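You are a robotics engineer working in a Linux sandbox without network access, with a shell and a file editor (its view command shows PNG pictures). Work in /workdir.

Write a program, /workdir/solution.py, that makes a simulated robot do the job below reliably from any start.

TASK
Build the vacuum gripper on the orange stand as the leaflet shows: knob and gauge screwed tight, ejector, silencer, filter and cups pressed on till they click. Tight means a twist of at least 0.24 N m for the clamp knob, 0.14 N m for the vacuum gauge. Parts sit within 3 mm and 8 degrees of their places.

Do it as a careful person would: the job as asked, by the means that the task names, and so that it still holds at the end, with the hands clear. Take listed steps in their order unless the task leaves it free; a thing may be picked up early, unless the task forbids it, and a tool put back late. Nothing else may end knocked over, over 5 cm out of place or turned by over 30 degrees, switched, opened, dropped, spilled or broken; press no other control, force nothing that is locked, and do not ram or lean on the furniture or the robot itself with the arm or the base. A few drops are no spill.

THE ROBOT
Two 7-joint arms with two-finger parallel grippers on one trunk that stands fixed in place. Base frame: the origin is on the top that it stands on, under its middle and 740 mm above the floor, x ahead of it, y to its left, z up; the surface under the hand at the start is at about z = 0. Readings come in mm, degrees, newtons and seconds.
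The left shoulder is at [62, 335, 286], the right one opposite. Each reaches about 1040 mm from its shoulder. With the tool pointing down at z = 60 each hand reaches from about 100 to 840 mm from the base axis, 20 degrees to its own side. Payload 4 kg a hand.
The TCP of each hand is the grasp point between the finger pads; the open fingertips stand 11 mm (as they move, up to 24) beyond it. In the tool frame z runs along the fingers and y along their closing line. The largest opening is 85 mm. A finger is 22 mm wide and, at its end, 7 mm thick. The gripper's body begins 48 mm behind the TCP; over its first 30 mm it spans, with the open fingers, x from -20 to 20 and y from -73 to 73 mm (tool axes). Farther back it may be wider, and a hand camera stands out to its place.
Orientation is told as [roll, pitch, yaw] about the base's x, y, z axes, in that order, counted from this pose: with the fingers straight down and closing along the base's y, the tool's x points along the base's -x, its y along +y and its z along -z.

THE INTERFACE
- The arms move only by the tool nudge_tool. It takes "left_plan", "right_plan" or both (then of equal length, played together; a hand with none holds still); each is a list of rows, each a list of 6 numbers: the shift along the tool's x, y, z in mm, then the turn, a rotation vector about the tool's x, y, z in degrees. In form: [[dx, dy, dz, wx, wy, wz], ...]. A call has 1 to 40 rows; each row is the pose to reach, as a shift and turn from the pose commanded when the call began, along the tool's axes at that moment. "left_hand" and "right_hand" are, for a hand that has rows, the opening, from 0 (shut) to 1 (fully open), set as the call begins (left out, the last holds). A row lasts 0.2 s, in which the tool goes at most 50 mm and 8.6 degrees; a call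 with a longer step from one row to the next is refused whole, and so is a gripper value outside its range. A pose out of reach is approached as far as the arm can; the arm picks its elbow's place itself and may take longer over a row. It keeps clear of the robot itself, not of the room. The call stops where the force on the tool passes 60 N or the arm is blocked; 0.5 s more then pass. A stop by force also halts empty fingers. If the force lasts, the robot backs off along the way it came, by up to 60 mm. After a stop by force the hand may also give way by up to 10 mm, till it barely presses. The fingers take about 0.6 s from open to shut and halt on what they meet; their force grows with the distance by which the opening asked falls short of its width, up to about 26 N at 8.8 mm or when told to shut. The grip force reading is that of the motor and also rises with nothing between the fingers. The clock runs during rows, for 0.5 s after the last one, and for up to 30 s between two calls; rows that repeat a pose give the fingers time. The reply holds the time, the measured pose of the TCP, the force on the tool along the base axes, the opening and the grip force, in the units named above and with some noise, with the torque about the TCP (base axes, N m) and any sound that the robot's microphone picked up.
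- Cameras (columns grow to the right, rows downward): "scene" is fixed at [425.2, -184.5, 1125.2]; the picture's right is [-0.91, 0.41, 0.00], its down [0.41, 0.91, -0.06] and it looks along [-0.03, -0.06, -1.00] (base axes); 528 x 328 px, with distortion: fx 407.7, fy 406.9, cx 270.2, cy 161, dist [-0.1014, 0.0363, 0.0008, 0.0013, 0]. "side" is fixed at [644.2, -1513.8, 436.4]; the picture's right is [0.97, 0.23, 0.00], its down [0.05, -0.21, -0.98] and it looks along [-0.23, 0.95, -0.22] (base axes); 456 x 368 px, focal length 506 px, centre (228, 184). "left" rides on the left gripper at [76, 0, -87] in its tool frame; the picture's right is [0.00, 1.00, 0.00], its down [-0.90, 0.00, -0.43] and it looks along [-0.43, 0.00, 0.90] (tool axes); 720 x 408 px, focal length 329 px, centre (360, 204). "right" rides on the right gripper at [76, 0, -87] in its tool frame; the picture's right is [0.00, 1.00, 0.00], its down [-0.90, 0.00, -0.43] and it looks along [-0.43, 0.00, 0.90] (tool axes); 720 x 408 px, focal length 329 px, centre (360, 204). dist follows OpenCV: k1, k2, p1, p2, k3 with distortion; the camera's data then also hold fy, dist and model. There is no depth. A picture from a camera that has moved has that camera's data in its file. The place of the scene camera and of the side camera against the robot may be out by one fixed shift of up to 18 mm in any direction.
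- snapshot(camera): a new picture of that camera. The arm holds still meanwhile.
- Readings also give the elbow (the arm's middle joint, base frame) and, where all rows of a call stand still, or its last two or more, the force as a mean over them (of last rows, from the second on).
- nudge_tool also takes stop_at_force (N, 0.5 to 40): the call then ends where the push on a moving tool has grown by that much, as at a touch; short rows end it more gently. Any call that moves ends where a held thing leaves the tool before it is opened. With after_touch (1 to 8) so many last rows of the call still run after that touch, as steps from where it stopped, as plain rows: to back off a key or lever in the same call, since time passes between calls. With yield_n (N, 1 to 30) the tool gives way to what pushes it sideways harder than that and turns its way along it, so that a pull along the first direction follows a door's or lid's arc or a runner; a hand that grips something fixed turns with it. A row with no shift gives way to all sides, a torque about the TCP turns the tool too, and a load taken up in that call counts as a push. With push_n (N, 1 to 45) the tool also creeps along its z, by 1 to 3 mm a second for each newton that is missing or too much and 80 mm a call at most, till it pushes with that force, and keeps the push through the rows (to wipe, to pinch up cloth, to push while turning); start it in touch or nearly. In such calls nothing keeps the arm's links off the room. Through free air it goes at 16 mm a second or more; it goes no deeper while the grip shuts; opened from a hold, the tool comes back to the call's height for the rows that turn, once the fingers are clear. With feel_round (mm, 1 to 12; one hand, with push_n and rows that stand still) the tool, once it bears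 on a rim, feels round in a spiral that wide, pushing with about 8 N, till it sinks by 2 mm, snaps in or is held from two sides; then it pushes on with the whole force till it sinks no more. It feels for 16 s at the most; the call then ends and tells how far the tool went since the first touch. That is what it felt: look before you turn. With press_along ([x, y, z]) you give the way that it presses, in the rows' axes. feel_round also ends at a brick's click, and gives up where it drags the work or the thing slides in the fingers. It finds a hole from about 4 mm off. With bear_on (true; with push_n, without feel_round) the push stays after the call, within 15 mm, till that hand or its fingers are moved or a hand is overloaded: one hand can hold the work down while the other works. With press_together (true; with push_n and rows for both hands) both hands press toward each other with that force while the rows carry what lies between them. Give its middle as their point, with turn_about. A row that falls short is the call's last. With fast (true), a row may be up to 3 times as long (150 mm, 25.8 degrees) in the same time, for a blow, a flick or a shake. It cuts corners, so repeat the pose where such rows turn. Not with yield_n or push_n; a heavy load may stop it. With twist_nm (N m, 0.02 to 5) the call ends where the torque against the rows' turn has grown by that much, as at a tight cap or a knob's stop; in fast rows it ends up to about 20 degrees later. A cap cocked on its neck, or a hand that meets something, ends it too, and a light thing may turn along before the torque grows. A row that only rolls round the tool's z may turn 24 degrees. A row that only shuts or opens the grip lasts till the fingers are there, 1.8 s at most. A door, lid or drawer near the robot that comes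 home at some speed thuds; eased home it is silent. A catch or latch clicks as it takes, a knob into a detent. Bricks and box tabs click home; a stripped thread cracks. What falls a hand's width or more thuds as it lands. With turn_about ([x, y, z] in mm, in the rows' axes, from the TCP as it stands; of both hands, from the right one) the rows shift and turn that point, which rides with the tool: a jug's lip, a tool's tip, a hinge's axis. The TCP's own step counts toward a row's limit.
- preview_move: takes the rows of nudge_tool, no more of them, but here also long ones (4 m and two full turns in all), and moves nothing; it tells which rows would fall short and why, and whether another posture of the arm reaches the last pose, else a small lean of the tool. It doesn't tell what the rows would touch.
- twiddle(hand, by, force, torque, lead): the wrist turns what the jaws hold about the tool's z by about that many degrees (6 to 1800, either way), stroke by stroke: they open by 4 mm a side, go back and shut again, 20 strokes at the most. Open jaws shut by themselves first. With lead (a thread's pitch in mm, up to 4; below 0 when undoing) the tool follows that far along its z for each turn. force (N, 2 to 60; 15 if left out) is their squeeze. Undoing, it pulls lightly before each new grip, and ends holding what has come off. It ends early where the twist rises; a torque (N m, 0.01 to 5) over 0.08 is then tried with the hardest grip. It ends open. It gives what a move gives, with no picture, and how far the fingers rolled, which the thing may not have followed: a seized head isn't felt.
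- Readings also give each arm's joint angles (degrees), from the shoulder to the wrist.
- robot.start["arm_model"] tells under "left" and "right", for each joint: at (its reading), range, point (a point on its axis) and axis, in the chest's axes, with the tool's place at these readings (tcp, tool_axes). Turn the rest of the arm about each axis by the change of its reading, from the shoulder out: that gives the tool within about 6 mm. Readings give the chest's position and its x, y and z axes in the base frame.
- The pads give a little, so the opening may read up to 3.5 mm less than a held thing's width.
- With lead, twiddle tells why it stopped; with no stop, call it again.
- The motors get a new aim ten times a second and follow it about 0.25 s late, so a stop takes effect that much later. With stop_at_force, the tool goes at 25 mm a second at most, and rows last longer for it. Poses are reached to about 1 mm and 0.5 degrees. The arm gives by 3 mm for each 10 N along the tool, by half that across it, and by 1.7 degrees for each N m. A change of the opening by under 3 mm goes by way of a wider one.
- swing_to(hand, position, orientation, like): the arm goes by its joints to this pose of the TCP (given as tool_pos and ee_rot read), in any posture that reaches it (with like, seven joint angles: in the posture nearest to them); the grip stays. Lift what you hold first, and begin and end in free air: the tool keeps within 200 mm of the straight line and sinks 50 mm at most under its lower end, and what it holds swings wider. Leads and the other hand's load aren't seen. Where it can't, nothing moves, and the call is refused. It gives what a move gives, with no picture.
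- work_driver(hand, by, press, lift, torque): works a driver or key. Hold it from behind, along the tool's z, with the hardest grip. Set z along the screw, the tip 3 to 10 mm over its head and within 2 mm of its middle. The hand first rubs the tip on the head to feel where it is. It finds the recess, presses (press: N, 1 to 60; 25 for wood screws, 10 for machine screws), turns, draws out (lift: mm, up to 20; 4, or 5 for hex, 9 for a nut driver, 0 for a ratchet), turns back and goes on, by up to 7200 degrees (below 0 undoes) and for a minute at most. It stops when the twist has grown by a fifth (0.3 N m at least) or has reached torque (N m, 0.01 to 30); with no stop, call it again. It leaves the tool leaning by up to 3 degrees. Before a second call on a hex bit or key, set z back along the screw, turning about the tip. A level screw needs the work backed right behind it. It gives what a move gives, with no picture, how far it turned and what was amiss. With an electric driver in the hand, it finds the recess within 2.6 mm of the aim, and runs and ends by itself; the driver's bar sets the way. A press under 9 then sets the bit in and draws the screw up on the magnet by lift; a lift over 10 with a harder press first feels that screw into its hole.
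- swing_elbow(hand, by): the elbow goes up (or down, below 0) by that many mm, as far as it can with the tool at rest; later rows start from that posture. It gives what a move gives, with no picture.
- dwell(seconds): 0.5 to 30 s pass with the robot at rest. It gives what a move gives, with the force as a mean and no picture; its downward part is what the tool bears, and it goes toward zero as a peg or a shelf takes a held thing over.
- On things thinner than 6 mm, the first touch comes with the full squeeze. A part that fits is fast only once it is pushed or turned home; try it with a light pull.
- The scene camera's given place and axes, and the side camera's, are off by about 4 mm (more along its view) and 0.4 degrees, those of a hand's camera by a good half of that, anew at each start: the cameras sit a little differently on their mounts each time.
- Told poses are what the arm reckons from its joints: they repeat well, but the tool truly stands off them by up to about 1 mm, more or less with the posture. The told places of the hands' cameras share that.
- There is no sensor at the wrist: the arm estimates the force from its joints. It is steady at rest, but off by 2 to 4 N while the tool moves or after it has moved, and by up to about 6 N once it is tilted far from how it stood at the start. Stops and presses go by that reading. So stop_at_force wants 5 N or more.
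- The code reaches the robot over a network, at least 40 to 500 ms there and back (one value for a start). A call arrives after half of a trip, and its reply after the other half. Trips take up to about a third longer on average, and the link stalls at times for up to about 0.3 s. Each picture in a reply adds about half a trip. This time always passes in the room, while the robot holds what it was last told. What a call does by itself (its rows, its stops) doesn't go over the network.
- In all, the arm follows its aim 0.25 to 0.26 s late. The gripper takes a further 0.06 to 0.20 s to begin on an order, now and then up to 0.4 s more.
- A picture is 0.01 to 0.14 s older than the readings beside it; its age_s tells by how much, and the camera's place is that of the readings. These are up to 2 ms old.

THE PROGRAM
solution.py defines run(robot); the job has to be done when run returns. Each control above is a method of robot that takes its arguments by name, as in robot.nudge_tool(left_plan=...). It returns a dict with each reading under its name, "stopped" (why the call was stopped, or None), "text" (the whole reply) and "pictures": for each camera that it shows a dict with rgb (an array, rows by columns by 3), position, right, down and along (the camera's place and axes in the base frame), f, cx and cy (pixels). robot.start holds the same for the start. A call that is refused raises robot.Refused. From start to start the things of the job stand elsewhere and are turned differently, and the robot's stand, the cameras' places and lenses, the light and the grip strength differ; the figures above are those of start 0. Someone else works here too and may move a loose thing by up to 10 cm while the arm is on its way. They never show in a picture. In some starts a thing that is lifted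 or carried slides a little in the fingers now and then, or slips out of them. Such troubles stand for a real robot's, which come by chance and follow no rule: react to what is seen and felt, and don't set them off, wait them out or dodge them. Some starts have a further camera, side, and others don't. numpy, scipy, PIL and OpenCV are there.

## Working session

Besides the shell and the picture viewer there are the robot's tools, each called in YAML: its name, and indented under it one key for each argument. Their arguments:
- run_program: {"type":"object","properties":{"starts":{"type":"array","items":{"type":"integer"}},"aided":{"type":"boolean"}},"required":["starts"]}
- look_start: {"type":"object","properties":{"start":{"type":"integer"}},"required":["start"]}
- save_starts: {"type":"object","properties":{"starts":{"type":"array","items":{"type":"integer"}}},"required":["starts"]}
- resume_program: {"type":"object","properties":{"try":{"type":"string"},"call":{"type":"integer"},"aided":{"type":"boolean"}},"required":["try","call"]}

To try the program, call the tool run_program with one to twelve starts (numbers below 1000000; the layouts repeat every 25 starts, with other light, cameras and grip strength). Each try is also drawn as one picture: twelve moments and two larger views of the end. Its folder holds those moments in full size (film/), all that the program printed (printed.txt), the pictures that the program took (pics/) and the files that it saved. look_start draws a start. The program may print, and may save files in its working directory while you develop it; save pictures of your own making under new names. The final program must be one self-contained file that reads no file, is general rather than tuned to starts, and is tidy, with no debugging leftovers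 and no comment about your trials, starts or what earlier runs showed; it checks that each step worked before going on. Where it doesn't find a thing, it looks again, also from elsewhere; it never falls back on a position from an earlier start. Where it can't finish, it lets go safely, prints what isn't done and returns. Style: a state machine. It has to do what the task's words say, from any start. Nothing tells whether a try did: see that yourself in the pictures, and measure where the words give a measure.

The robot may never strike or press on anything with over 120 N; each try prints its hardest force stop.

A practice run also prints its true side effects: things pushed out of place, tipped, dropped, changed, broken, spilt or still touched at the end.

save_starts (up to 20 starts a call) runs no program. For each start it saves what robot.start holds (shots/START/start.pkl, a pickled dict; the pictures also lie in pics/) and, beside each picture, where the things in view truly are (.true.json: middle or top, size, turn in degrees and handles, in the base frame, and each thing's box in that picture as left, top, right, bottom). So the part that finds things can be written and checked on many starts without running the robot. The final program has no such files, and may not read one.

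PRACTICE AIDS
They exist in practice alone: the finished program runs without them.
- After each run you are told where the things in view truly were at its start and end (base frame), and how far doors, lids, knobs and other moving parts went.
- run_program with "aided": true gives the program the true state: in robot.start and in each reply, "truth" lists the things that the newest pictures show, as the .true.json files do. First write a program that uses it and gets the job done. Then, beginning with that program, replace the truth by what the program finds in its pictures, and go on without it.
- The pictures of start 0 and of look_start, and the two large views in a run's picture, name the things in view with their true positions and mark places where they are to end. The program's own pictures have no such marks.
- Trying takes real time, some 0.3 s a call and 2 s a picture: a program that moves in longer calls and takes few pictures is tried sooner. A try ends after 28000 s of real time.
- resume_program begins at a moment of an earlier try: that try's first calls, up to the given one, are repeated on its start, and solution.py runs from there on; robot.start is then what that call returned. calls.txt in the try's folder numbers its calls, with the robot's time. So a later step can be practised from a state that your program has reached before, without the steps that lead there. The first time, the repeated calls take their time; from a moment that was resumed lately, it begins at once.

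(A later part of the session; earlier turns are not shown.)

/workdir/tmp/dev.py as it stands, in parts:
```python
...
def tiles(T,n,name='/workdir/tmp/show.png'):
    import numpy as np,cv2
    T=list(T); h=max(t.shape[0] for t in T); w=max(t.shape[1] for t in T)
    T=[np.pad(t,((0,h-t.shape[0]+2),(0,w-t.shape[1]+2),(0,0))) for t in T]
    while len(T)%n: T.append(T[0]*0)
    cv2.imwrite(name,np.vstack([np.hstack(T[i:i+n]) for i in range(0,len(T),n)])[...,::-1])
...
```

run_program:
  starts: [2000,2001,2002,2003,2004,2005,2006,2007,2008,2009,2010,2024]
  aided: false

```text
start 2000: the program ran to its end; ended at 1094 s after 436 calls; force stops 0; side effects: none; picture: runs/035_start2000/film.png
truly, at the start (base frame, mm): adapter plate middle [319.0, -409.0, 6.0], turned 28.0 degrees; gripper frame middle [155.0, -92.0, 29.0], turned 5.0 degrees; washer middle [352.0, -322.0, 15.0], turned -41.0 degrees; stem sleeve middle [365.0, -139.0, 26.0], turned 89.0 degrees; stem sleeve middle [343.0, -17.0, 18.0], turned 80.0 degrees; stem sleeve middle [351.0, -195.0, 26.0], turned 156.0 degrees; stem sleeve middle [226.0, 166.0, 18.0], turned -135.0 degrees; clamp knob middle [549.0, -441.0, 8.0], turned 160.0 degrees; vacuum gauge middle [427.0, -374.0, 14.0], turned 57.0 degrees; ejector middle [388.0, -442.0, 17.0], turned 42.0 degrees; silencer middle [223.0, -225.0, 12.0], turned -78.0 degrees; air filter middle [460.0, -239.0, 16.0], turned -180.0 degrees; suction cup middle [566.0, -309.0, 23.0], turned -153.0 degrees; suction cup middle [685.0, -485.0, 14.0], turned 78.0 degrees; suction cup middle [518.0, -161.0, 14.0], turned -29.0 degrees; suction cup middle [608.0, -264.0, 23.0], turned 57.0 degrees
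truly, at the end (base frame, mm): adapter plate middle [390.0, -175.0, 46.0], turned -45.0 degrees; gripper frame middle [390.0, -175.0, 81.0], turned -45.0 degrees; washer middle [390.0, -175.0, 66.0], turned -41.0 degrees; stem sleeve middle [361.0, -79.0, 82.0], turned 120.0 degrees; stem sleeve middle [419.0, -271.0, 82.0], turned 81.0 degrees; stem sleeve middle [486.0, -203.0, 82.0], turned 37.0 degrees; stem sleeve middle [293.0, -147.0, 82.0], turned -105.0 degrees; clamp knob middle [390.0, -175.0, 76.0], turned 140.0 degrees; vacuum gauge middle [431.0, -216.0, 78.0], turned -134.0 degrees; ejector middle [357.0, -143.0, 81.0], turned 42.0 degrees; silencer middle [357.0, -143.0, 102.0], turned -78.0 degrees; air filter middle [327.0, -113.0, 80.0], turned 136.0 degrees; suction cup middle [361.0, -79.0, 114.0], turned 28.0 degrees; suction cup middle [293.0, -147.0, 114.0], turned 139.0 degrees; suction cup middle [486.0, -203.0, 114.0], turned -149.0 degrees; suction cup middle [419.0, -271.0, 114.0], turned -3.0 degrees
The adapter plate is on.
The gripper frame is on.
The washer is on.
The clamp knob is on.
The vacuum gauge is on.
The ejector is on.
The silencer is on.
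The air filter is on.
The stem sleeve is on.
The stem sleeve is on.
The stem sleeve is on.
The stem sleeve is on.
The suction cup is on.
The suction cup is on.
The suction cup is on.
The suction cup is on.
The vacuum gripper is built.

start 2001: the program ran to its end; ended at 1495 s after 546 calls; force stops 0; side effects: none; picture: runs/035_start2001/film.png
truly, at the start (base frame, mm): adapter plate middle [379.0, -348.0, 6.0], turned -4.0 degrees; gripper frame middle [254.0, 47.0, 29.0], turned -90.0 degrees; washer middle [158.0, -302.0, 15.0], turned -57.0 degrees; stem sleeve middle [144.0, -156.0, 18.0], turned -152.0 degrees; stem sleeve middle [461.0, 94.0, 18.0], turned 106.0 degrees; stem sleeve middle [228.0, -237.0, 18.0], turned 113.0 degrees; stem sleeve middle [290.0, -160.0, 18.0], turned 149.0 degrees; clamp knob middle [209.0, -391.0, 8.0], turned 79.0 degrees; vacuum gauge middle [292.0, -516.0, 23.0], turned 36.0 degrees; ejector middle [389.0, -235.0, 17.0], turned 22.0 degrees; silencer middle [422.0, -526.0, 12.0], turned 93.0 degrees; air filter middle [512.0, -451.0, 16.0], turned 11.0 degrees; suction cup middle [340.0, -150.0, 14.0], turned 128.0 degrees; suction cup middle [231.0, -623.0, 14.0], turned -58.0 degrees; suction cup middle [339.0, -672.0, 14.0], turned 17.0 degrees; suction cup middle [278.0, -319.0, 14.0], turned 31.0 degrees
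truly, at the end (base frame, mm): adapter plate middle [302.0, -250.0, 46.0], turned -90.0 degrees; gripper frame middle [302.0, -250.0, 81.0], turned -90.0 degrees; washer middle [302.0, -250.0, 66.0], turned 15.0 degrees; stem sleeve middle [254.0, -337.0, 82.0], turned -153.0 degrees; stem sleeve middle [254.0, -162.0, 82.0], turned 106.0 degrees; stem sleeve middle [350.0, -162.0, 82.0], turned 24.0 degrees; stem sleeve middle [349.0, -338.0, 82.0], turned -99.0 degrees; clamp knob middle [302.0, -250.0, 76.0], turned -162.0 degrees; vacuum gauge middle [302.0, -308.0, 78.0], turned -155.0 degrees; ejector middle [302.0, -204.0, 81.0], turned 22.0 degrees; silencer middle [302.0, -204.0, 102.0], turned 96.0 degrees; air filter middle [302.0, -162.0, 80.0], turned 12.0 degrees; suction cup middle [350.0, -338.0, 114.0], turned -44.0 degrees; suction cup middle [350.0, -162.0, 114.0], turned -59.0 degrees; suction cup middle [254.0, -162.0, 114.0], turned -15.0 degrees; suction cup middle [254.0, -338.0, 114.0], turned 91.0 degrees
The adapter plate is on.
The gripper frame is on.
The washer is on.
The clamp knob is on.
The vacuum gauge is on.
The ejector is on.
The silencer is on.
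The air filter is on.
The stem sleeve is on.
The stem sleeve is on.
The stem sleeve is on.
The stem sleeve is on.
The suction cup is on.
The suction cup is on.
The suction cup is on.
carry: the suction cup has slipped out of the fingers
The suction cup is on.
The vacuum gripper is built.

start 2002: the program ran to its end; ended at 1540 s after 510 calls; force stops 0; side effects: none; picture: runs/035_start2002/film.png
truly, at the start (base frame, mm): adapter plate middle [204.0, -265.0, 6.0], turned 87.0 degrees; gripper frame middle [166.0, -2.0, 29.0], turned -174.0 degrees; washer middle [237.0, -378.0, 15.0], turned -91.0 degrees; stem sleeve middle [270.0, -109.0, 18.0], turned 163.0 degrees; stem sleeve middle [135.0, -142.0, 18.0], turned 27.0 degrees; stem sleeve middle [396.0, -137.0, 18.0], turned -48.0 degrees; stem sleeve middle [431.0, 163.0, 18.0], turned 177.0 degrees; clamp knob middle [249.0, -548.0, 8.0], turned 95.0 degrees; vacuum gauge middle [330.0, -327.0, 14.0], turned -72.0 degrees; ejector middle [333.0, -697.0, 17.0], turned -28.0 degrees; silencer middle [351.0, -592.0, 21.0], turned 162.0 degrees; air filter middle [519.0, -497.0, 16.0], turned -121.0 degrees; suction cup middle [398.0, -306.0, 14.0], turned -145.0 degrees; suction cup middle [330.0, -142.0, 14.0], turned 10.0 degrees; suction cup middle [133.0, -427.0, 14.0], turned 45.0 degrees; suction cup middle [405.0, -491.0, 14.0], turned 49.0 degrees
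truly, at the end (base frame, mm): adapter plate middle [302.0, -250.0, 46.0], turned -90.0 degrees; gripper frame middle [302.0, -250.0, 81.0], turned -90.0 degrees; washer middle [302.0, -250.0, 66.0], turned -91.0 degrees; stem sleeve middle [349.0, -163.0, 82.0], turned -33.0 degrees; stem sleeve middle [254.0, -338.0, 82.0], turned 27.0 degrees; stem sleeve middle [349.0, -338.0, 82.0], turned 72.0 degrees; stem sleeve middle [254.0, -162.0, 82.0], turned 175.0 degrees; clamp knob middle [302.0, -250.0, 76.0], turned 78.0 degrees; vacuum gauge middle [301.0, -308.0, 78.0], turned -126.0 degrees; ejector middle [302.0, -204.0, 81.0], turned -29.0 degrees; silencer middle [302.0, -204.0, 102.0], turned 162.0 degrees; air filter middle [302.0, -162.0, 80.0], turned -31.0 degrees; suction cup middle [349.0, -338.0, 114.0], turned 49.0 degrees; suction cup middle [253.0, -338.0, 114.0], turned 9.0 degrees; suction cup middle [254.0, -162.0, 114.0], turned 90.0 degrees; suction cup middle [350.0, -162.0, 114.0], turned -55.0 degrees
The adapter plate is on.
The gripper frame is on.
The washer is on.
The clamp knob is on.
The vacuum gauge is on.
The ejector is on.
The silencer is on.
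The air filter is on.
The stem sleeve is on.
The stem sleeve is on.
The stem sleeve is on.
The stem sleeve is on.
The suction cup is on.
The suction cup is on.
The suction cup is on.
The suction cup is on.
The vacuum gripper is built.

start 2003: the program ran to its end; ended at 1218 s after 481 calls; force stops 0; side effects: none; picture: runs/035_start2003/film.png
truly, at the start (base frame, mm): adapter plate middle [190.0, -49.0, 6.0], turned -36.0 degrees; gripper frame middle [185.0, 159.0, 29.0], turned 82.0 degrees; washer middle [158.0, -128.0, 15.0], turned -92.0 degrees; stem sleeve middle [275.0, 375.0, 18.0], turned 161.0 degrees; stem sleeve middle [265.0, -25.0, 26.0], turned -80.0 degrees; stem sleeve middle [175.0, 321.0, 18.0], turned -63.0 degrees; stem sleeve middle [286.0, 124.0, 18.0], turned -80.0 degrees; clamp knob middle [234.0, -226.0, 8.0], turned -105.0 degrees; vacuum gauge middle [160.0, -245.0, 14.0], turned -48.0 degrees; ejector middle [366.0, -154.0, 17.0], turned 6.0 degrees; silencer middle [368.0, -242.0, 21.0], turned 35.0 degrees; air filter middle [252.0, -458.0, 16.0], turned 110.0 degrees; suction cup middle [182.0, -334.0, 14.0], turned 93.0 degrees; suction cup middle [455.0, -372.0, 14.0], turned 106.0 degrees; suction cup middle [332.0, -297.0, 23.0], turned -48.0 degrees; suction cup middle [389.0, -65.0, 14.0], turned 72.0 degrees
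truly, at the end (base frame, mm): adapter plate middle [302.0, -50.0, 46.0], turned -90.0 degrees; gripper frame middle [302.0, -50.0, 81.0], turned -90.0 degrees; washer middle [301.0, -50.0, 66.0], turned -92.0 degrees; stem sleeve middle [351.0, 38.0, 82.0], turned -4.0 degrees; stem sleeve middle [350.0, -138.0, 82.0], turned 115.0 degrees; stem sleeve middle [255.0, 38.0, 82.0], turned -108.0 degrees; stem sleeve middle [254.0, -137.0, 82.0], turned 55.0 degrees; clamp knob middle [302.0, -50.0, 76.0], turned -123.0 degrees; vacuum gauge middle [302.0, -108.0, 78.0], turned 60.0 degrees; ejector middle [302.0, -4.0, 81.0], turned 6.0 degrees; silencer middle [302.0, -4.0, 102.0], turned 35.0 degrees; air filter middle [303.0, 38.0, 80.0], turned 45.0 degrees; suction cup middle [255.0, 38.0, 114.0], turned 33.0 degrees; suction cup middle [350.0, -138.0, 114.0], turned -74.0 degrees; suction cup middle [351.0, 38.0, 114.0], turned 117.0 degrees; suction cup middle [254.0, -138.0, 114.0], turned -48.0 degrees
The adapter plate is on.
The gripper frame is on.
The washer is on.
The clamp knob is on.
The vacuum gauge is on.
The ejector is on.
The silencer is on.
The air filter is on.
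The stem sleeve is on.
The stem sleeve is on.
The stem sleeve is on.
The stem sleeve is on.
The suction cup is on.
The suction cup is on.
The suction cup is on.
The suction cup is on.
The vacuum gripper is built.

start 2004: the program ran to its end; ended at 1297 s after 471 calls; force stops 0; side effects: none; picture: runs/035_start2004/film.png
truly, at the start (base frame, mm): adapter plate middle [136.0, -196.0, 6.0], turned -82.0 degrees; gripper frame middle [156.0, 61.0, 29.0], turned -69.0 degrees; washer middle [252.0, -187.0, 15.0], turned -96.0 degrees; stem sleeve middle [482.0, 182.0, 18.0], turned 105.0 degrees; stem sleeve middle [355.0, 241.0, 27.0], turned -112.0 degrees; stem sleeve middle [265.0, 293.0, 18.0], turned 163.0 degrees; stem sleeve middle [448.0, -59.0, 18.0], turned 60.0 degrees; clamp knob middle [524.0, -446.0, 8.0], turned -157.0 degrees; vacuum gauge middle [179.0, -490.0, 14.0], turned 5.0 degrees; ejector middle [219.0, -94.0, 17.0], turned -138.0 degrees; silencer middle [416.0, -212.0, 12.0], turned 85.0 degrees; air filter middle [296.0, -272.0, 16.0], turned 8.0 degrees; suction cup middle [405.0, 16.0, 14.0], turned 45.0 degrees; suction cup middle [284.0, -456.0, 14.0], turned -140.0 degrees; suction cup middle [342.0, -194.0, 14.0], turned 122.0 degrees; suction cup middle [172.0, -318.0, 14.0], turned -140.0 degrees
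truly, at the end (base frame, mm): adapter plate middle [351.0, -100.0, 46.0], turned -90.0 degrees; gripper frame middle [352.0, -99.0, 81.0], turned -90.0 degrees; washer middle [352.0, -100.0, 66.0], turned -96.0 degrees; stem sleeve middle [401.0, -12.0, 82.0], turned -60.0 degrees; stem sleeve middle [304.0, -12.0, 82.0], turned -112.0 degrees; stem sleeve middle [304.0, -188.0, 82.0], turned -61.0 degrees; stem sleeve middle [400.0, -188.0, 82.0], turned -91.0 degrees; clamp knob middle [352.0, -100.0, 76.0], turned -173.0 degrees; vacuum gauge middle [352.0, -157.0, 78.0], turned 9.0 degrees; ejector middle [352.0, -53.0, 81.0], turned -152.0 degrees; silencer middle [352.0, -53.0, 102.0], turned 84.0 degrees; air filter middle [352.0, -11.0, 80.0], turned -52.0 degrees; suction cup middle [304.0, -187.0, 114.0], turned -15.0 degrees; suction cup middle [304.0, -11.0, 114.0], turned 115.0 degrees; suction cup middle [400.0, -188.0, 114.0], turned 106.0 degrees; suction cup middle [400.0, -12.0, 114.0], turned 85.0 degrees
The adapter plate is on.
The gripper frame is on.
The washer is on.
The clamp knob is on.
The vacuum gauge is on.
The ejector is on.
The silencer is on.
The air filter is on.
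The stem sleeve is on.
The stem sleeve is on.
The stem sleeve is on.
The stem sleeve is on.
The suction cup is on.
The suction cup is on.
The suction cup is on.
The suction cup is on.
The vacuum gripper is built.

start 2005: the program ran to its end; ended at 1231 s after 467 calls; force stops 0; side effects: none; picture: runs/035_start2005/film.png
truly, at the start (base frame, mm): adapter plate middle [180.0, -146.0, 6.0], turned -16.0 degrees; gripper frame middle [225.0, 239.0, 29.0], turned -88.0 degrees; washer middle [256.0, -185.0, 15.0], turned -80.0 degrees; stem sleeve middle [195.0, -55.0, 18.0], turned -62.0 degrees; stem sleeve middle [434.0, 2.0, 18.0], turned -159.0 degrees; stem sleeve middle [251.0, -78.0, 18.0], turned 19.0 degrees; stem sleeve middle [313.0, -120.0, 26.0], turned -130.0 degrees; clamp knob middle [129.0, -47.0, 8.0], turned -119.0 degrees; vacuum gauge middle [414.0, -443.0, 23.0], turned -23.0 degrees; ejector middle [470.0, -512.0, 17.0], turned -34.0 degrees; silencer middle [371.0, -213.0, 12.0], turned -50.0 degrees; air filter middle [95.0, -215.0, 16.0], turned -2.0 degrees; suction cup middle [234.0, -274.0, 14.0], turned 126.0 degrees; suction cup middle [322.0, -35.0, 12.0], turned -109.0 degrees; suction cup middle [487.0, -224.0, 14.0], turned 105.0 degrees; suction cup middle [242.0, -469.0, 14.0], turned -163.0 degrees
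truly, at the end (base frame, mm): adapter plate middle [352.0, -100.0, 46.0], turned -90.0 degrees; gripper frame middle [352.0, -100.0, 81.0], turned -90.0 degrees; washer middle [352.0, -100.0, 66.0], turned -80.0 degrees; stem sleeve middle [401.0, -12.0, 82.0], turned 41.0 degrees; stem sleeve middle [304.0, -13.0, 82.0], turned 111.0 degrees; stem sleeve middle [304.0, -188.0, 82.0], turned 20.0 degrees; stem sleeve middle [400.0, -188.0, 82.0], turned 80.0 degrees; clamp knob middle [352.0, -100.0, 76.0], turned -137.0 degrees; vacuum gauge middle [352.0, -158.0, 78.0], turned 146.0 degrees; ejector middle [352.0, -54.0, 81.0], turned -93.0 degrees; silencer middle [352.0, -54.0, 102.0], turned -50.0 degrees; air filter middle [352.0, -12.0, 80.0], turned -2.0 degrees; suction cup middle [400.0, -12.0, 114.0], turned -9.0 degrees; suction cup middle [400.0, -188.0, 114.0], turned -122.0 degrees; suction cup middle [304.0, -188.0, 114.0], turned -30.0 degrees; suction cup middle [304.0, -12.0, 114.0], turned 62.0 degrees
The adapter plate is on.
approach: the gripper frame isn't as it was
The gripper frame is on.
The washer is on.
The clamp knob is on.
The vacuum gauge is on.
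The ejector is on.
The silencer is on.
The air filter is on.
The stem sleeve is on.
The stem sleeve is on.
The stem sleeve is on.
The stem sleeve is on.
The suction cup is on.
The suction cup is on.
The suction cup is on.
The suction cup is on.
The vacuum gripper is built.

start 2006: the program ran to its end; ended at 1406 s after 492 calls; force stops 0; side effects: none; picture: runs/035_start2006/film.png
truly, at the start (base frame, mm): adapter plate middle [341.0, -51.0, 6.0], turned 108.0 degrees; gripper frame middle [197.0, 293.0, 29.0], turned -88.0 degrees; washer middle [109.0, -55.0, 15.0], turned -118.0 degrees; stem sleeve middle [18.0, 109.0, 18.0], turned -50.0 degrees; stem sleeve middle [299.0, 162.0, 18.0], turned -143.0 degrees; stem sleeve middle [223.0, 103.0, 18.0], turned 40.0 degrees; stem sleeve middle [135.0, 35.0, 18.0], turned -130.0 degrees; clamp knob middle [318.0, 92.0, 8.0], turned -93.0 degrees; vacuum gauge middle [277.0, -398.0, 14.0], turned 82.0 degrees; ejector middle [315.0, -257.0, 26.0], turned -172.0 degrees; silencer middle [172.0, -62.0, 12.0], turned -172.0 degrees; air filter middle [270.0, -327.0, 25.0], turned -153.0 degrees; suction cup middle [89.0, 117.0, 14.0], turned 132.0 degrees; suction cup middle [143.0, -170.0, 14.0], turned -173.0 degrees; suction cup middle [327.0, -103.0, 14.0], turned -60.0 degrees; suction cup middle [410.0, -267.0, 14.0], turned -54.0 degrees
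truly, at the end (base frame, mm): adapter plate middle [252.0, 0.0, 46.0], turned -90.0 degrees; gripper frame middle [252.0, 0.0, 81.0], turned -90.0 degrees; washer middle [252.0, 0.0, 66.0], turned -118.0 degrees; stem sleeve middle [299.0, 87.0, 82.0], turned 40.0 degrees; stem sleeve middle [204.0, -88.0, 82.0], turned -144.0 degrees; stem sleeve middle [300.0, -88.0, 82.0], turned 39.0 degrees; stem sleeve middle [205.0, 88.0, 82.0], turned 20.0 degrees; clamp knob middle [252.0, 0.0, 76.0], turned -19.0 degrees; vacuum gauge middle [252.0, -58.0, 78.0], turned -107.0 degrees; ejector middle [252.0, 46.0, 81.0], turned 37.0 degrees; silencer middle [252.0, 46.0, 102.0], turned -172.0 degrees; air filter middle [252.0, 88.0, 80.0], turned -168.0 degrees; suction cup middle [204.0, -88.0, 114.0], turned 72.0 degrees; suction cup middle [204.0, 88.0, 114.0], turned -54.0 degrees; suction cup middle [300.0, -88.0, 114.0], turned 164.0 degrees; suction cup middle [300.0, 88.0, 114.0], turned 80.0 degrees
The adapter plate is on.
The gripper frame is on.
approach: the washer isn't as it was
The washer is on.
The clamp knob is on.
The vacuum gauge is on.
The ejector is on.
The silencer is on.
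The air filter is on.
The stem sleeve is on.
The stem sleeve is on.
The stem sleeve is on.
The stem sleeve is on.
The suction cup is on.
The suction cup is on.
The suction cup is on.
The suction cup is on.
The vacuum gripper is built.

start 2007: the program ran to its end; ended at 1361 s after 457 calls; force stops 0; side effects: none; picture: runs/035_start2007/film.png
truly, at the start (base frame, mm): adapter plate middle [213.0, -107.0, 6.0], turned -67.0 degrees; gripper frame middle [236.0, 77.0, 29.0], turned 116.0 degrees; washer middle [251.0, -199.0, 15.0], turned -95.0 degrees; stem sleeve middle [374.0, 267.0, 18.0], turned 32.0 degrees; stem sleeve middle [282.0, -94.0, 18.0], turned -138.0 degrees; stem sleeve middle [436.0, -18.0, 8.0], turned 88.0 degrees; stem sleeve middle [345.0, -88.0, 18.0], turned 172.0 degrees; clamp knob middle [289.0, -479.0, 8.0], turned -132.0 degrees; vacuum gauge middle [529.0, -483.0, 14.0], turned -11.0 degrees; ejector middle [273.0, -295.0, 17.0], turned 169.0 degrees; silencer middle [389.0, -293.0, 12.0], turned 52.0 degrees; air filter middle [393.0, -354.0, 25.0], turned -92.0 degrees; suction cup middle [452.0, -144.0, 14.0], turned 92.0 degrees; suction cup middle [447.0, -208.0, 14.0], turned -10.0 degrees; suction cup middle [254.0, -560.0, 14.0], turned 180.0 degrees; suction cup middle [408.0, -432.0, 23.0], turned -122.0 degrees
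truly, at the end (base frame, mm): adapter plate middle [353.0, -201.0, 46.0], turned -90.0 degrees; gripper frame middle [352.0, -200.0, 81.0], turned -90.0 degrees; washer middle [352.0, -201.0, 66.0], turned -95.0 degrees; stem sleeve middle [304.0, -288.0, 82.0], turned -28.0 degrees; stem sleeve middle [400.0, -288.0, 82.0], turned 11.0 degrees; stem sleeve middle [304.0, -112.0, 82.0], turned -23.0 degrees; stem sleeve middle [400.0, -112.0, 82.0], turned -98.0 degrees; clamp knob middle [352.0, -200.0, 76.0], turned -149.0 degrees; vacuum gauge middle [352.0, -258.0, 78.0], turned 131.0 degrees; ejector middle [352.0, -154.0, 81.0], turned -131.0 degrees; silencer middle [352.0, -154.0, 102.0], turned 53.0 degrees; air filter middle [352.0, -112.0, 80.0], turned -77.0 degrees; suction cup middle [304.0, -112.0, 114.0], turned -44.0 degrees; suction cup middle [400.0, -288.0, 114.0], turned 170.0 degrees; suction cup middle [400.0, -112.0, 114.0], turned -105.0 degrees; suction cup middle [304.0, -288.0, 114.0], turned -122.0 degrees
The adapter plate is on.
The gripper frame is on.
The washer is on.
The clamp knob is on.
The vacuum gauge is on.
The ejector is on.
The silencer is on.
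The air filter is on.
The stem sleeve is on.
The stem sleeve is on.
The stem sleeve is on.
The stem sleeve is on.
The suction cup is on.
The suction cup is on.
The suction cup is on.
The suction cup is on.
The vacuum gripper is built.

start 2008: the program ran to its end; ended at 1591 s after 540 calls; force stops 0; side effects: none; picture: runs/035_start2008/film.png
truly, at the start (base frame, mm): adapter plate middle [200.0, -378.0, 6.0], turned -121.0 degrees; gripper frame middle [166.0, 146.0, 29.0], turned 40.0 degrees; washer middle [207.0, -283.0, 15.0], turned -61.0 degrees; stem sleeve middle [210.0, -99.0, 18.0], turned 132.0 degrees; stem sleeve middle [575.0, 216.0, 18.0], turned 134.0 degrees; stem sleeve middle [339.0, 322.0, 18.0], turned 23.0 degrees; stem sleeve middle [270.0, -183.0, 26.0], turned 171.0 degrees; clamp knob middle [178.0, -172.0, 8.0], turned -2.0 degrees; vacuum gauge middle [311.0, -253.0, 14.0], turned -176.0 degrees; ejector middle [124.0, -33.0, 17.0], turned 128.0 degrees; silencer middle [412.0, -95.0, 12.0], turned 179.0 degrees; air filter middle [397.0, -267.0, 16.0], turned -66.0 degrees; suction cup middle [97.0, -241.0, 14.0], turned -49.0 degrees; suction cup middle [456.0, -562.0, 14.0], turned 71.0 degrees; suction cup middle [322.0, -318.0, 23.0], turned -147.0 degrees; suction cup middle [202.0, -456.0, 14.0], turned 129.0 degrees
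truly, at the end (base frame, mm): adapter plate middle [301.0, -150.0, 46.0], turned -90.0 degrees; gripper frame middle [302.0, -150.0, 81.0], turned -90.0 degrees; stem sleeve middle [254.0, -238.0, 82.0], turned -5.0 degrees; stem sleeve middle [254.0, -62.0, 82.0], turned -21.0 degrees; stem sleeve middle [350.0, -63.0, 82.0], turned 24.0 degrees; stem sleeve middle [350.0, -238.0, 82.0], turned 20.0 degrees; clamp knob middle [302.0, -150.0, 76.0], turned -20.0 degrees; vacuum gauge middle [302.0, -208.0, 78.0], turned 43.0 degrees; ejector middle [302.0, -104.0, 81.0], turned 35.0 degrees; silencer middle [302.0, -104.0, 102.0], turned 178.0 degrees; air filter middle [302.0, -62.0, 80.0], turned -77.0 degrees; suction cup middle [350.0, -238.0, 114.0], turned -49.0 degrees; suction cup middle [350.0, -62.0, 114.0], turned 71.0 degrees; suction cup middle [254.0, -238.0, 114.0], turned 76.0 degrees; suction cup middle [254.0, -62.0, 114.0], turned 174.0 degrees
The adapter plate is on.
The gripper frame is on.
carry: the washer has slipped out of the fingers
The washer is on.
The clamp knob is on.
The vacuum gauge is on.
The ejector is on.
The silencer is on.
The air filter is on.
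The stem sleeve is on.
The stem sleeve is on.
The stem sleeve is on.
carry: the stem sleeve has slipped out of the fingers
The stem sleeve is on.
The suction cup is on.
The suction cup is on.
The suction cup is on.
The suction cup is on.
The vacuum gripper is built.

start 2009: the program ran to its end; ended at 1348 s after 501 calls; force stops 0; side effects: none; picture: runs/035_start2009/film.png
truly, at the start (base frame, mm): adapter plate middle [331.0, -92.0, 6.0], turned -114.0 degrees; gripper frame middle [237.0, 186.0, 29.0], turned -16.0 degrees; washer middle [210.0, -291.0, 15.0], turned -83.0 degrees; stem sleeve middle [405.0, -76.0, 18.0], turned 167.0 degrees; stem sleeve middle [459.0, -39.0, 18.0], turned 18.0 degrees; stem sleeve middle [272.0, 18.0, 18.0], turned 108.0 degrees; stem sleeve middle [245.0, -169.0, 18.0], turned 92.0 degrees; clamp knob middle [167.0, -211.0, 8.0], turned -1.0 degrees; vacuum gauge middle [238.0, -483.0, 14.0], turned 128.0 degrees; ejector middle [467.0, -349.0, 11.0], turned 88.0 degrees; silencer middle [283.0, -302.0, 12.0], turned 34.0 degrees; air filter middle [419.0, -555.0, 10.0], turned 177.0 degrees; suction cup middle [255.0, -589.0, 14.0], turned -120.0 degrees; suction cup middle [438.0, -264.0, 14.0], turned 121.0 degrees; suction cup middle [536.0, -445.0, 14.0], turned -6.0 degrees; suction cup middle [221.0, -363.0, 14.0], turned 27.0 degrees
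truly, at the end (base frame, mm): adapter plate middle [352.0, -200.0, 46.0], turned -90.0 degrees; gripper frame middle [352.0, -200.0, 81.0], turned -90.0 degrees; washer middle [352.0, -199.0, 66.0], turned -84.0 degrees; stem sleeve middle [400.0, -288.0, 82.0], turned 62.0 degrees; stem sleeve middle [304.0, -288.0, 82.0], turned -42.0 degrees; stem sleeve middle [400.0, -113.0, 82.0], turned -71.0 degrees; stem sleeve middle [305.0, -112.0, 82.0], turned -42.0 degrees; clamp knob middle [352.0, -200.0, 76.0], turned -19.0 degrees; vacuum gauge middle [352.0, -258.0, 78.0], turned -137.0 degrees; ejector middle [352.0, -154.0, 81.0], turned 0.0 degrees; silencer middle [352.0, -154.0, 102.0], turned 64.0 degrees; air filter middle [353.0, -112.0, 80.0], turned -76.0 degrees; suction cup middle [304.0, -288.0, 114.0], turned 15.0 degrees; suction cup middle [400.0, -288.0, 114.0], turned -29.0 degrees; suction cup middle [401.0, -112.0, 114.0], turned -127.0 degrees; suction cup middle [305.0, -112.0, 114.0], turned -107.0 degrees
The adapter plate is on.
The gripper frame is on.
The washer is on.
The clamp knob is on.
The vacuum gauge is on.
approach: there is no clear way for the right arm
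The ejector is on.
The silencer is on.
The air filter is on.
The stem sleeve is on.
The stem sleeve is on.
The stem sleeve is on.
The stem sleeve is on.
The suction cup is on.
The suction cup is on.
The suction cup is on.
The suction cup is on.
The vacuum gripper is built.

start 2010: the program ran to its end; ended at 1374 s after 531 calls; force stops 0; side effects: none; picture: runs/035_start2010/film.png
truly, at the start (base frame, mm): adapter plate middle [388.0, -287.0, 6.0], turned 120.0 degrees; gripper frame middle [213.0, 133.0, 29.0], turned -165.0 degrees; washer middle [249.0, -300.0, 15.0], turned -86.0 degrees; stem sleeve middle [279.0, -72.0, 18.0], turned -112.0 degrees; stem sleeve middle [393.0, -181.0, 26.0], turned 65.0 degrees; stem sleeve middle [213.0, -68.0, 18.0], turned 178.0 degrees; stem sleeve middle [319.0, -232.0, 26.0], turned -110.0 degrees; clamp knob middle [236.0, -157.0, 8.0], turned -73.0 degrees; vacuum gauge middle [331.0, -634.0, 14.0], turned -122.0 degrees; ejector middle [273.0, -234.0, 17.0], turned 104.0 degrees; silencer middle [580.0, -520.0, 12.0], turned 178.0 degrees; air filter middle [179.0, -277.0, 16.0], turned 0.0 degrees; suction cup middle [283.0, -438.0, 14.0], turned -140.0 degrees; suction cup middle [442.0, -187.0, 14.0], turned -153.0 degrees; suction cup middle [148.0, -417.0, 14.0], turned -145.0 degrees; suction cup middle [479.0, -444.0, 14.0], turned 161.0 degrees
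truly, at the end (base frame, mm): adapter plate middle [353.0, -200.0, 46.0], turned -90.0 degrees; gripper frame middle [353.0, -200.0, 81.0], turned -90.0 degrees; washer middle [352.0, -200.0, 66.0], turned 11.0 degrees; stem sleeve middle [400.0, -288.0, 82.0], turned -30.0 degrees; stem sleeve middle [305.0, -288.0, 82.0], turned 35.0 degrees; stem sleeve middle [400.0, -113.0, 82.0], turned -49.0 degrees; stem sleeve middle [304.0, -113.0, 82.0], turned 113.0 degrees; clamp knob middle [352.0, -200.0, 76.0], turned -89.0 degrees; vacuum gauge middle [353.0, -258.0, 78.0], turned 51.0 degrees; ejector middle [352.0, -154.0, 81.0], turned -150.0 degrees; silencer middle [352.0, -154.0, 102.0], turned 177.0 degrees; air filter middle [352.0, -112.0, 80.0], turned -134.0 degrees; suction cup middle [400.0, -112.0, 114.0], turned 115.0 degrees; suction cup middle [401.0, -288.0, 114.0], turned 57.0 degrees; suction cup middle [304.0, -112.0, 114.0], turned -144.0 degrees; suction cup middle [305.0, -288.0, 114.0], turned -63.0 degrees
The adapter plate is on.
The gripper frame is on.
carry: the washer has slipped out of the fingers
verify: the washer isn't at its place
The washer is on.
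The clamp knob is on.
The vacuum gauge is on.
The ejector is on.
The silencer is on.
The air filter is on.
carry: the stem sleeve has slipped out of the fingers
The stem sleeve is on.
The stem sleeve is on.
The stem sleeve is on.
The stem sleeve is on.
The suction cup is on.
The suction cup is on.
The suction cup is on.
The suction cup is on.
The vacuum gripper is built.

start 2024: the program ran to its end; ended at 1520 s after 567 calls; force stops 0; side effects: none; picture: runs/035_start2024/film.png
truly, at the start (base frame, mm): adapter plate middle [347.0, -155.0, 6.0], turned 118.0 degrees; gripper frame middle [109.0, 145.0, 29.0], turned -164.0 degrees; washer middle [156.0, -247.0, 15.0], turned -105.0 degrees; stem sleeve middle [196.0, 0.0, 18.0], turned -12.0 degrees; stem sleeve middle [153.0, 314.0, 18.0], turned 166.0 degrees; stem sleeve middle [267.0, 275.0, 8.0], turned -162.0 degrees; stem sleeve middle [84.0, -15.0, 18.0], turned -176.0 degrees; clamp knob middle [93.0, -410.0, 8.0], turned 59.0 degrees; vacuum gauge middle [218.0, -214.0, 14.0], turned -91.0 degrees; ejector middle [135.0, -123.0, 17.0], turned 13.0 degrees; silencer middle [345.0, -309.0, 8.0], turned -86.0 degrees; air filter middle [67.0, -128.0, 16.0], turned 147.0 degrees; suction cup middle [141.0, -71.0, 14.0], turned 70.0 degrees; suction cup middle [212.0, -149.0, 22.0], turned 161.0 degrees; suction cup middle [273.0, -535.0, 14.0], turned 126.0 degrees; suction cup middle [371.0, -358.0, 14.0], turned -97.0 degrees
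truly, at the end (base frame, mm): adapter plate middle [252.0, -99.0, 46.0], turned -90.0 degrees; gripper frame middle [253.0, -100.0, 81.0], turned -90.0 degrees; washer middle [252.0, -100.0, 66.0], turned 29.0 degrees; stem sleeve middle [300.0, -188.0, 82.0], turned -147.0 degrees; stem sleeve middle [300.0, -12.0, 82.0], turned 60.0 degrees; stem sleeve middle [204.0, -12.0, 82.0], turned 38.0 degrees; stem sleeve middle [204.0, -188.0, 82.0], turned -84.0 degrees; clamp knob middle [252.0, -100.0, 76.0], turned 41.0 degrees; vacuum gauge middle [253.0, -158.0, 78.0], turned 110.0 degrees; ejector middle [252.0, -54.0, 81.0], turned 13.0 degrees; silencer middle [252.0, -54.0, 102.0], turned -30.0 degrees; air filter middle [252.0, -12.0, 80.0], turned 147.0 degrees; suction cup middle [205.0, -188.0, 114.0], turned -156.0 degrees; suction cup middle [301.0, -188.0, 114.0], turned 161.0 degrees; suction cup middle [204.0, -12.0, 114.0], turned 126.0 degrees; suction cup middle [300.0, -12.0, 114.0], turned -97.0 degrees
The adapter plate is on.
The gripper frame is on.
The washer is on.
The clamp knob is on.
The vacuum gauge is on.
The ejector is on.
approach: there is no clear way for the right arm
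The silencer is on.
The air filter is on.
The stem sleeve is on.
The stem sleeve is on.
The stem sleeve is on.
The stem sleeve is on.
The suction cup is on.
The suction cup is on.
The suction cup is on.
The suction cup is on.
The vacuum gripper is built.
```

View /workdir/runs/035_start2008/film.png

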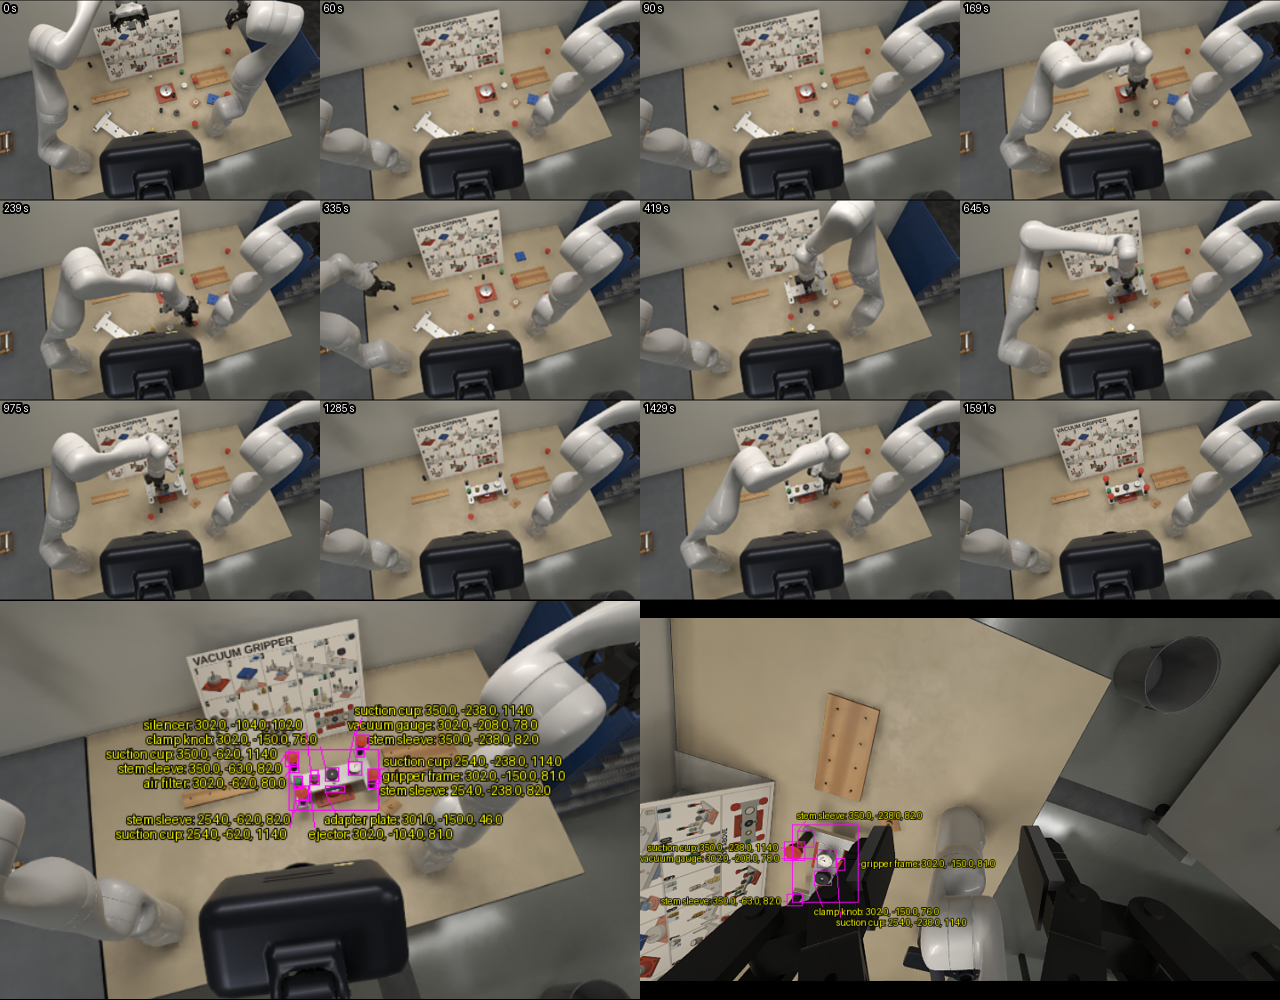

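```bash
cd /workdir; ls runs/035_start2008 runs/035_start2008/film; head -5 runs/035_start2008/calls.txt | cut -c1-300; grep -n twiddle runs/035_start2008/calls.txt | cut -c1-400; cat runs/035_start2008/printed.txt | tail -25
```

```text
runs/035_start2008:
calls.txt
film
film.png
pics
printed.txt
solution.py

runs/035_start2008/film:
00_0s.png
01_60s.png
02_90s.png
03_169s.png
04_239s.png
05_335s.png
06_419s.png
07_645s.png
08_975s.png
09_1285s.png
10_1429s.png
11_1591s.png
1 1.0 s nudge_tool
2 3.5 s nudge_tool
3 4.7 s nudge_tool
4 6.3 s nudge_tool
5 7.8 s swing_to
224:224 644.9 s twiddle
225:225 704.8 s twiddle
226:226 770.0 s twiddle
246:246 878.3 s twiddle
247:247 902.1 s twiddle
The adapter plate is on.
The gripper frame is on.
carry: the washer has slipped out of the fingers
The washer is on.
The clamp knob is on.
The vacuum gauge is on.
The ejector is on.
The silencer is on.
The air filter is on.
The stem sleeve is on.
The stem sleeve is on.
The stem sleeve is on.
carry: the stem sleeve has slipped out of the fingers
The stem sleeve is on.
The suction cup is on.
The suction cup is on.
The suction cup is on.
The suction cup is on.
The vacuum gripper is built.
```

```bash
cd /workdir && ls runs/035_start2008/pics | grep png | tr '\n' ' '; sed -n 195,228p runs/035_start2008/calls.txt | tr '\n' ';'
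```

```text
000_left.png 000_right.png 000_scene.png 000_side.png 009_left.png 010_right.png 014_right.png 018_left.png 022_right.png 028_left.png 031_left.png 034_left.png 038_right.png 041_right.png 045_left.png 049_right.png 052_right.png 054_right.png 062_left.png 072_left.png 079_left.png 083_left.png 092_left.png 099_left.png 103_left.png 116_left.png 122_left.png 128_left.png 137_left.png 144_left.png 153_right.png 163_right.png 170_right.png 173_right.png 182_right.png 185_right.png 192_right.png 199_left.png 208_left.png 211_left.png 214_left.png 220_right.png 224_left.png 230_left.png 239_left.png 246_left.png 249_left.png 257_left.png 270_left.png 273_left.png 282_left.png 293_left.png 297_left.png 307_left.png 310_left.png 316_left.png 319_left.png 327_left.png 331_left.png 337_left.png 340_left.png 349_left.png 355_left.png 361_left.png 369_left.png 375_left.png 378_left.png 387_left.png 393_left.png 400_right.png 408_right.png 415_right.png 420_left.png 428_left.png 434_left.png 438_left.png 449_left.png 451_left.png 453_left.png 459_right.png 464_left.png 469_right.png 473_right.png 481_right.png 487_right.png 490_right.png 500_right.png 506_right.png 512_left.png 520_left.png 524_left.png 530_left.png 535_right.png 544_right.png 550_right.png 554_right.png 564_right.png 570_right.png 576_left.png 584_left.png 590_left.png 195 533.6 s nudge_tool;196 535.1 s nudge_tool;197 536.7 s nudge_tool;198 538.4 s nudge_tool;199 540.5 s swing_to;200 542.5 s swing_to;201 544.0 s nudge_tool;202 544.4 s snapshot;203 546.6 s nudge_tool;204 549.1 s nudge_tool;205 551.0 s nudge_tool;206 553.2 s nudge_tool;207 554.7 s nudge_tool;208 555.2 s snapshot;209 557.8 s swing_to;210 559.2 s nudge_tool;211 559.6 s snapshot;212 561.6 s nudge_tool;213 564.8 s nudge_tool;214 566.9 s nudge_tool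;215 568.4 s nudge_tool;216 570.3 s nudge_tool;217 572.2 s swing_to;218 573.8 s nudge_tool;219 574.2 s snapshot;220 576.0 s nudge_tool;221 578.2 s nudge_tool;222 579.6 s nudge_tool;223 580.9 s nudge_tool;224 644.9 s twiddle;225 704.8 s twiddle;226 770.0 s twiddle;227 771.9 s nudge_tool;228 773.3 s nudge_tool;
```

```bash
cd /workdir/tmp && python3 - <<'E'
import cv2
from dev import tiles
d='../runs/035_start2008/pics/'
tiles([cv2.imread(d+n+'.png')[...,::-1] for n in ('208_left','211_left','214_left','220_right','224_left','230_left')],2)
E
```

```text
(no output)
```

View /workdir/tmp/show.png

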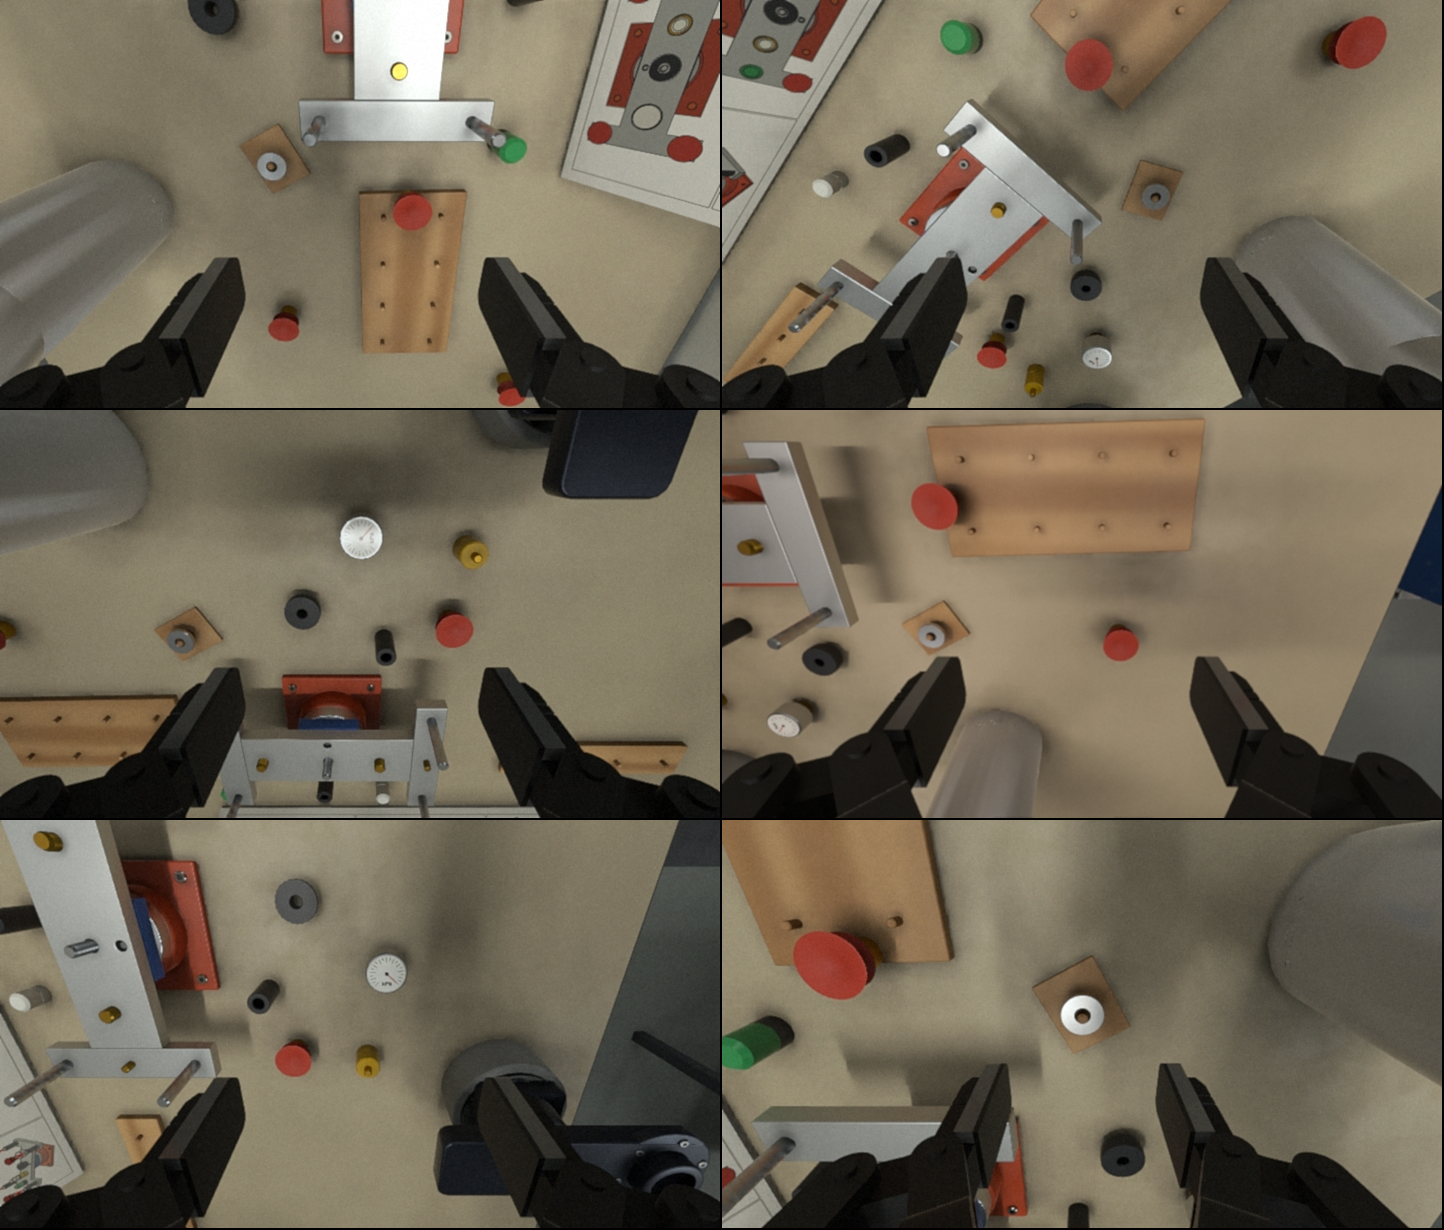

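```bash
cd /workdir/tmp && python3 - <<'E'
import cv2
from dev import tiles
d='../runs/035_start2008/pics/'
tiles([cv2.imread(d+n+'.png')[...,::-1] for n in ('239_left','246_left','257_left','270_left')],2)
E
```

```text
(no output)
```

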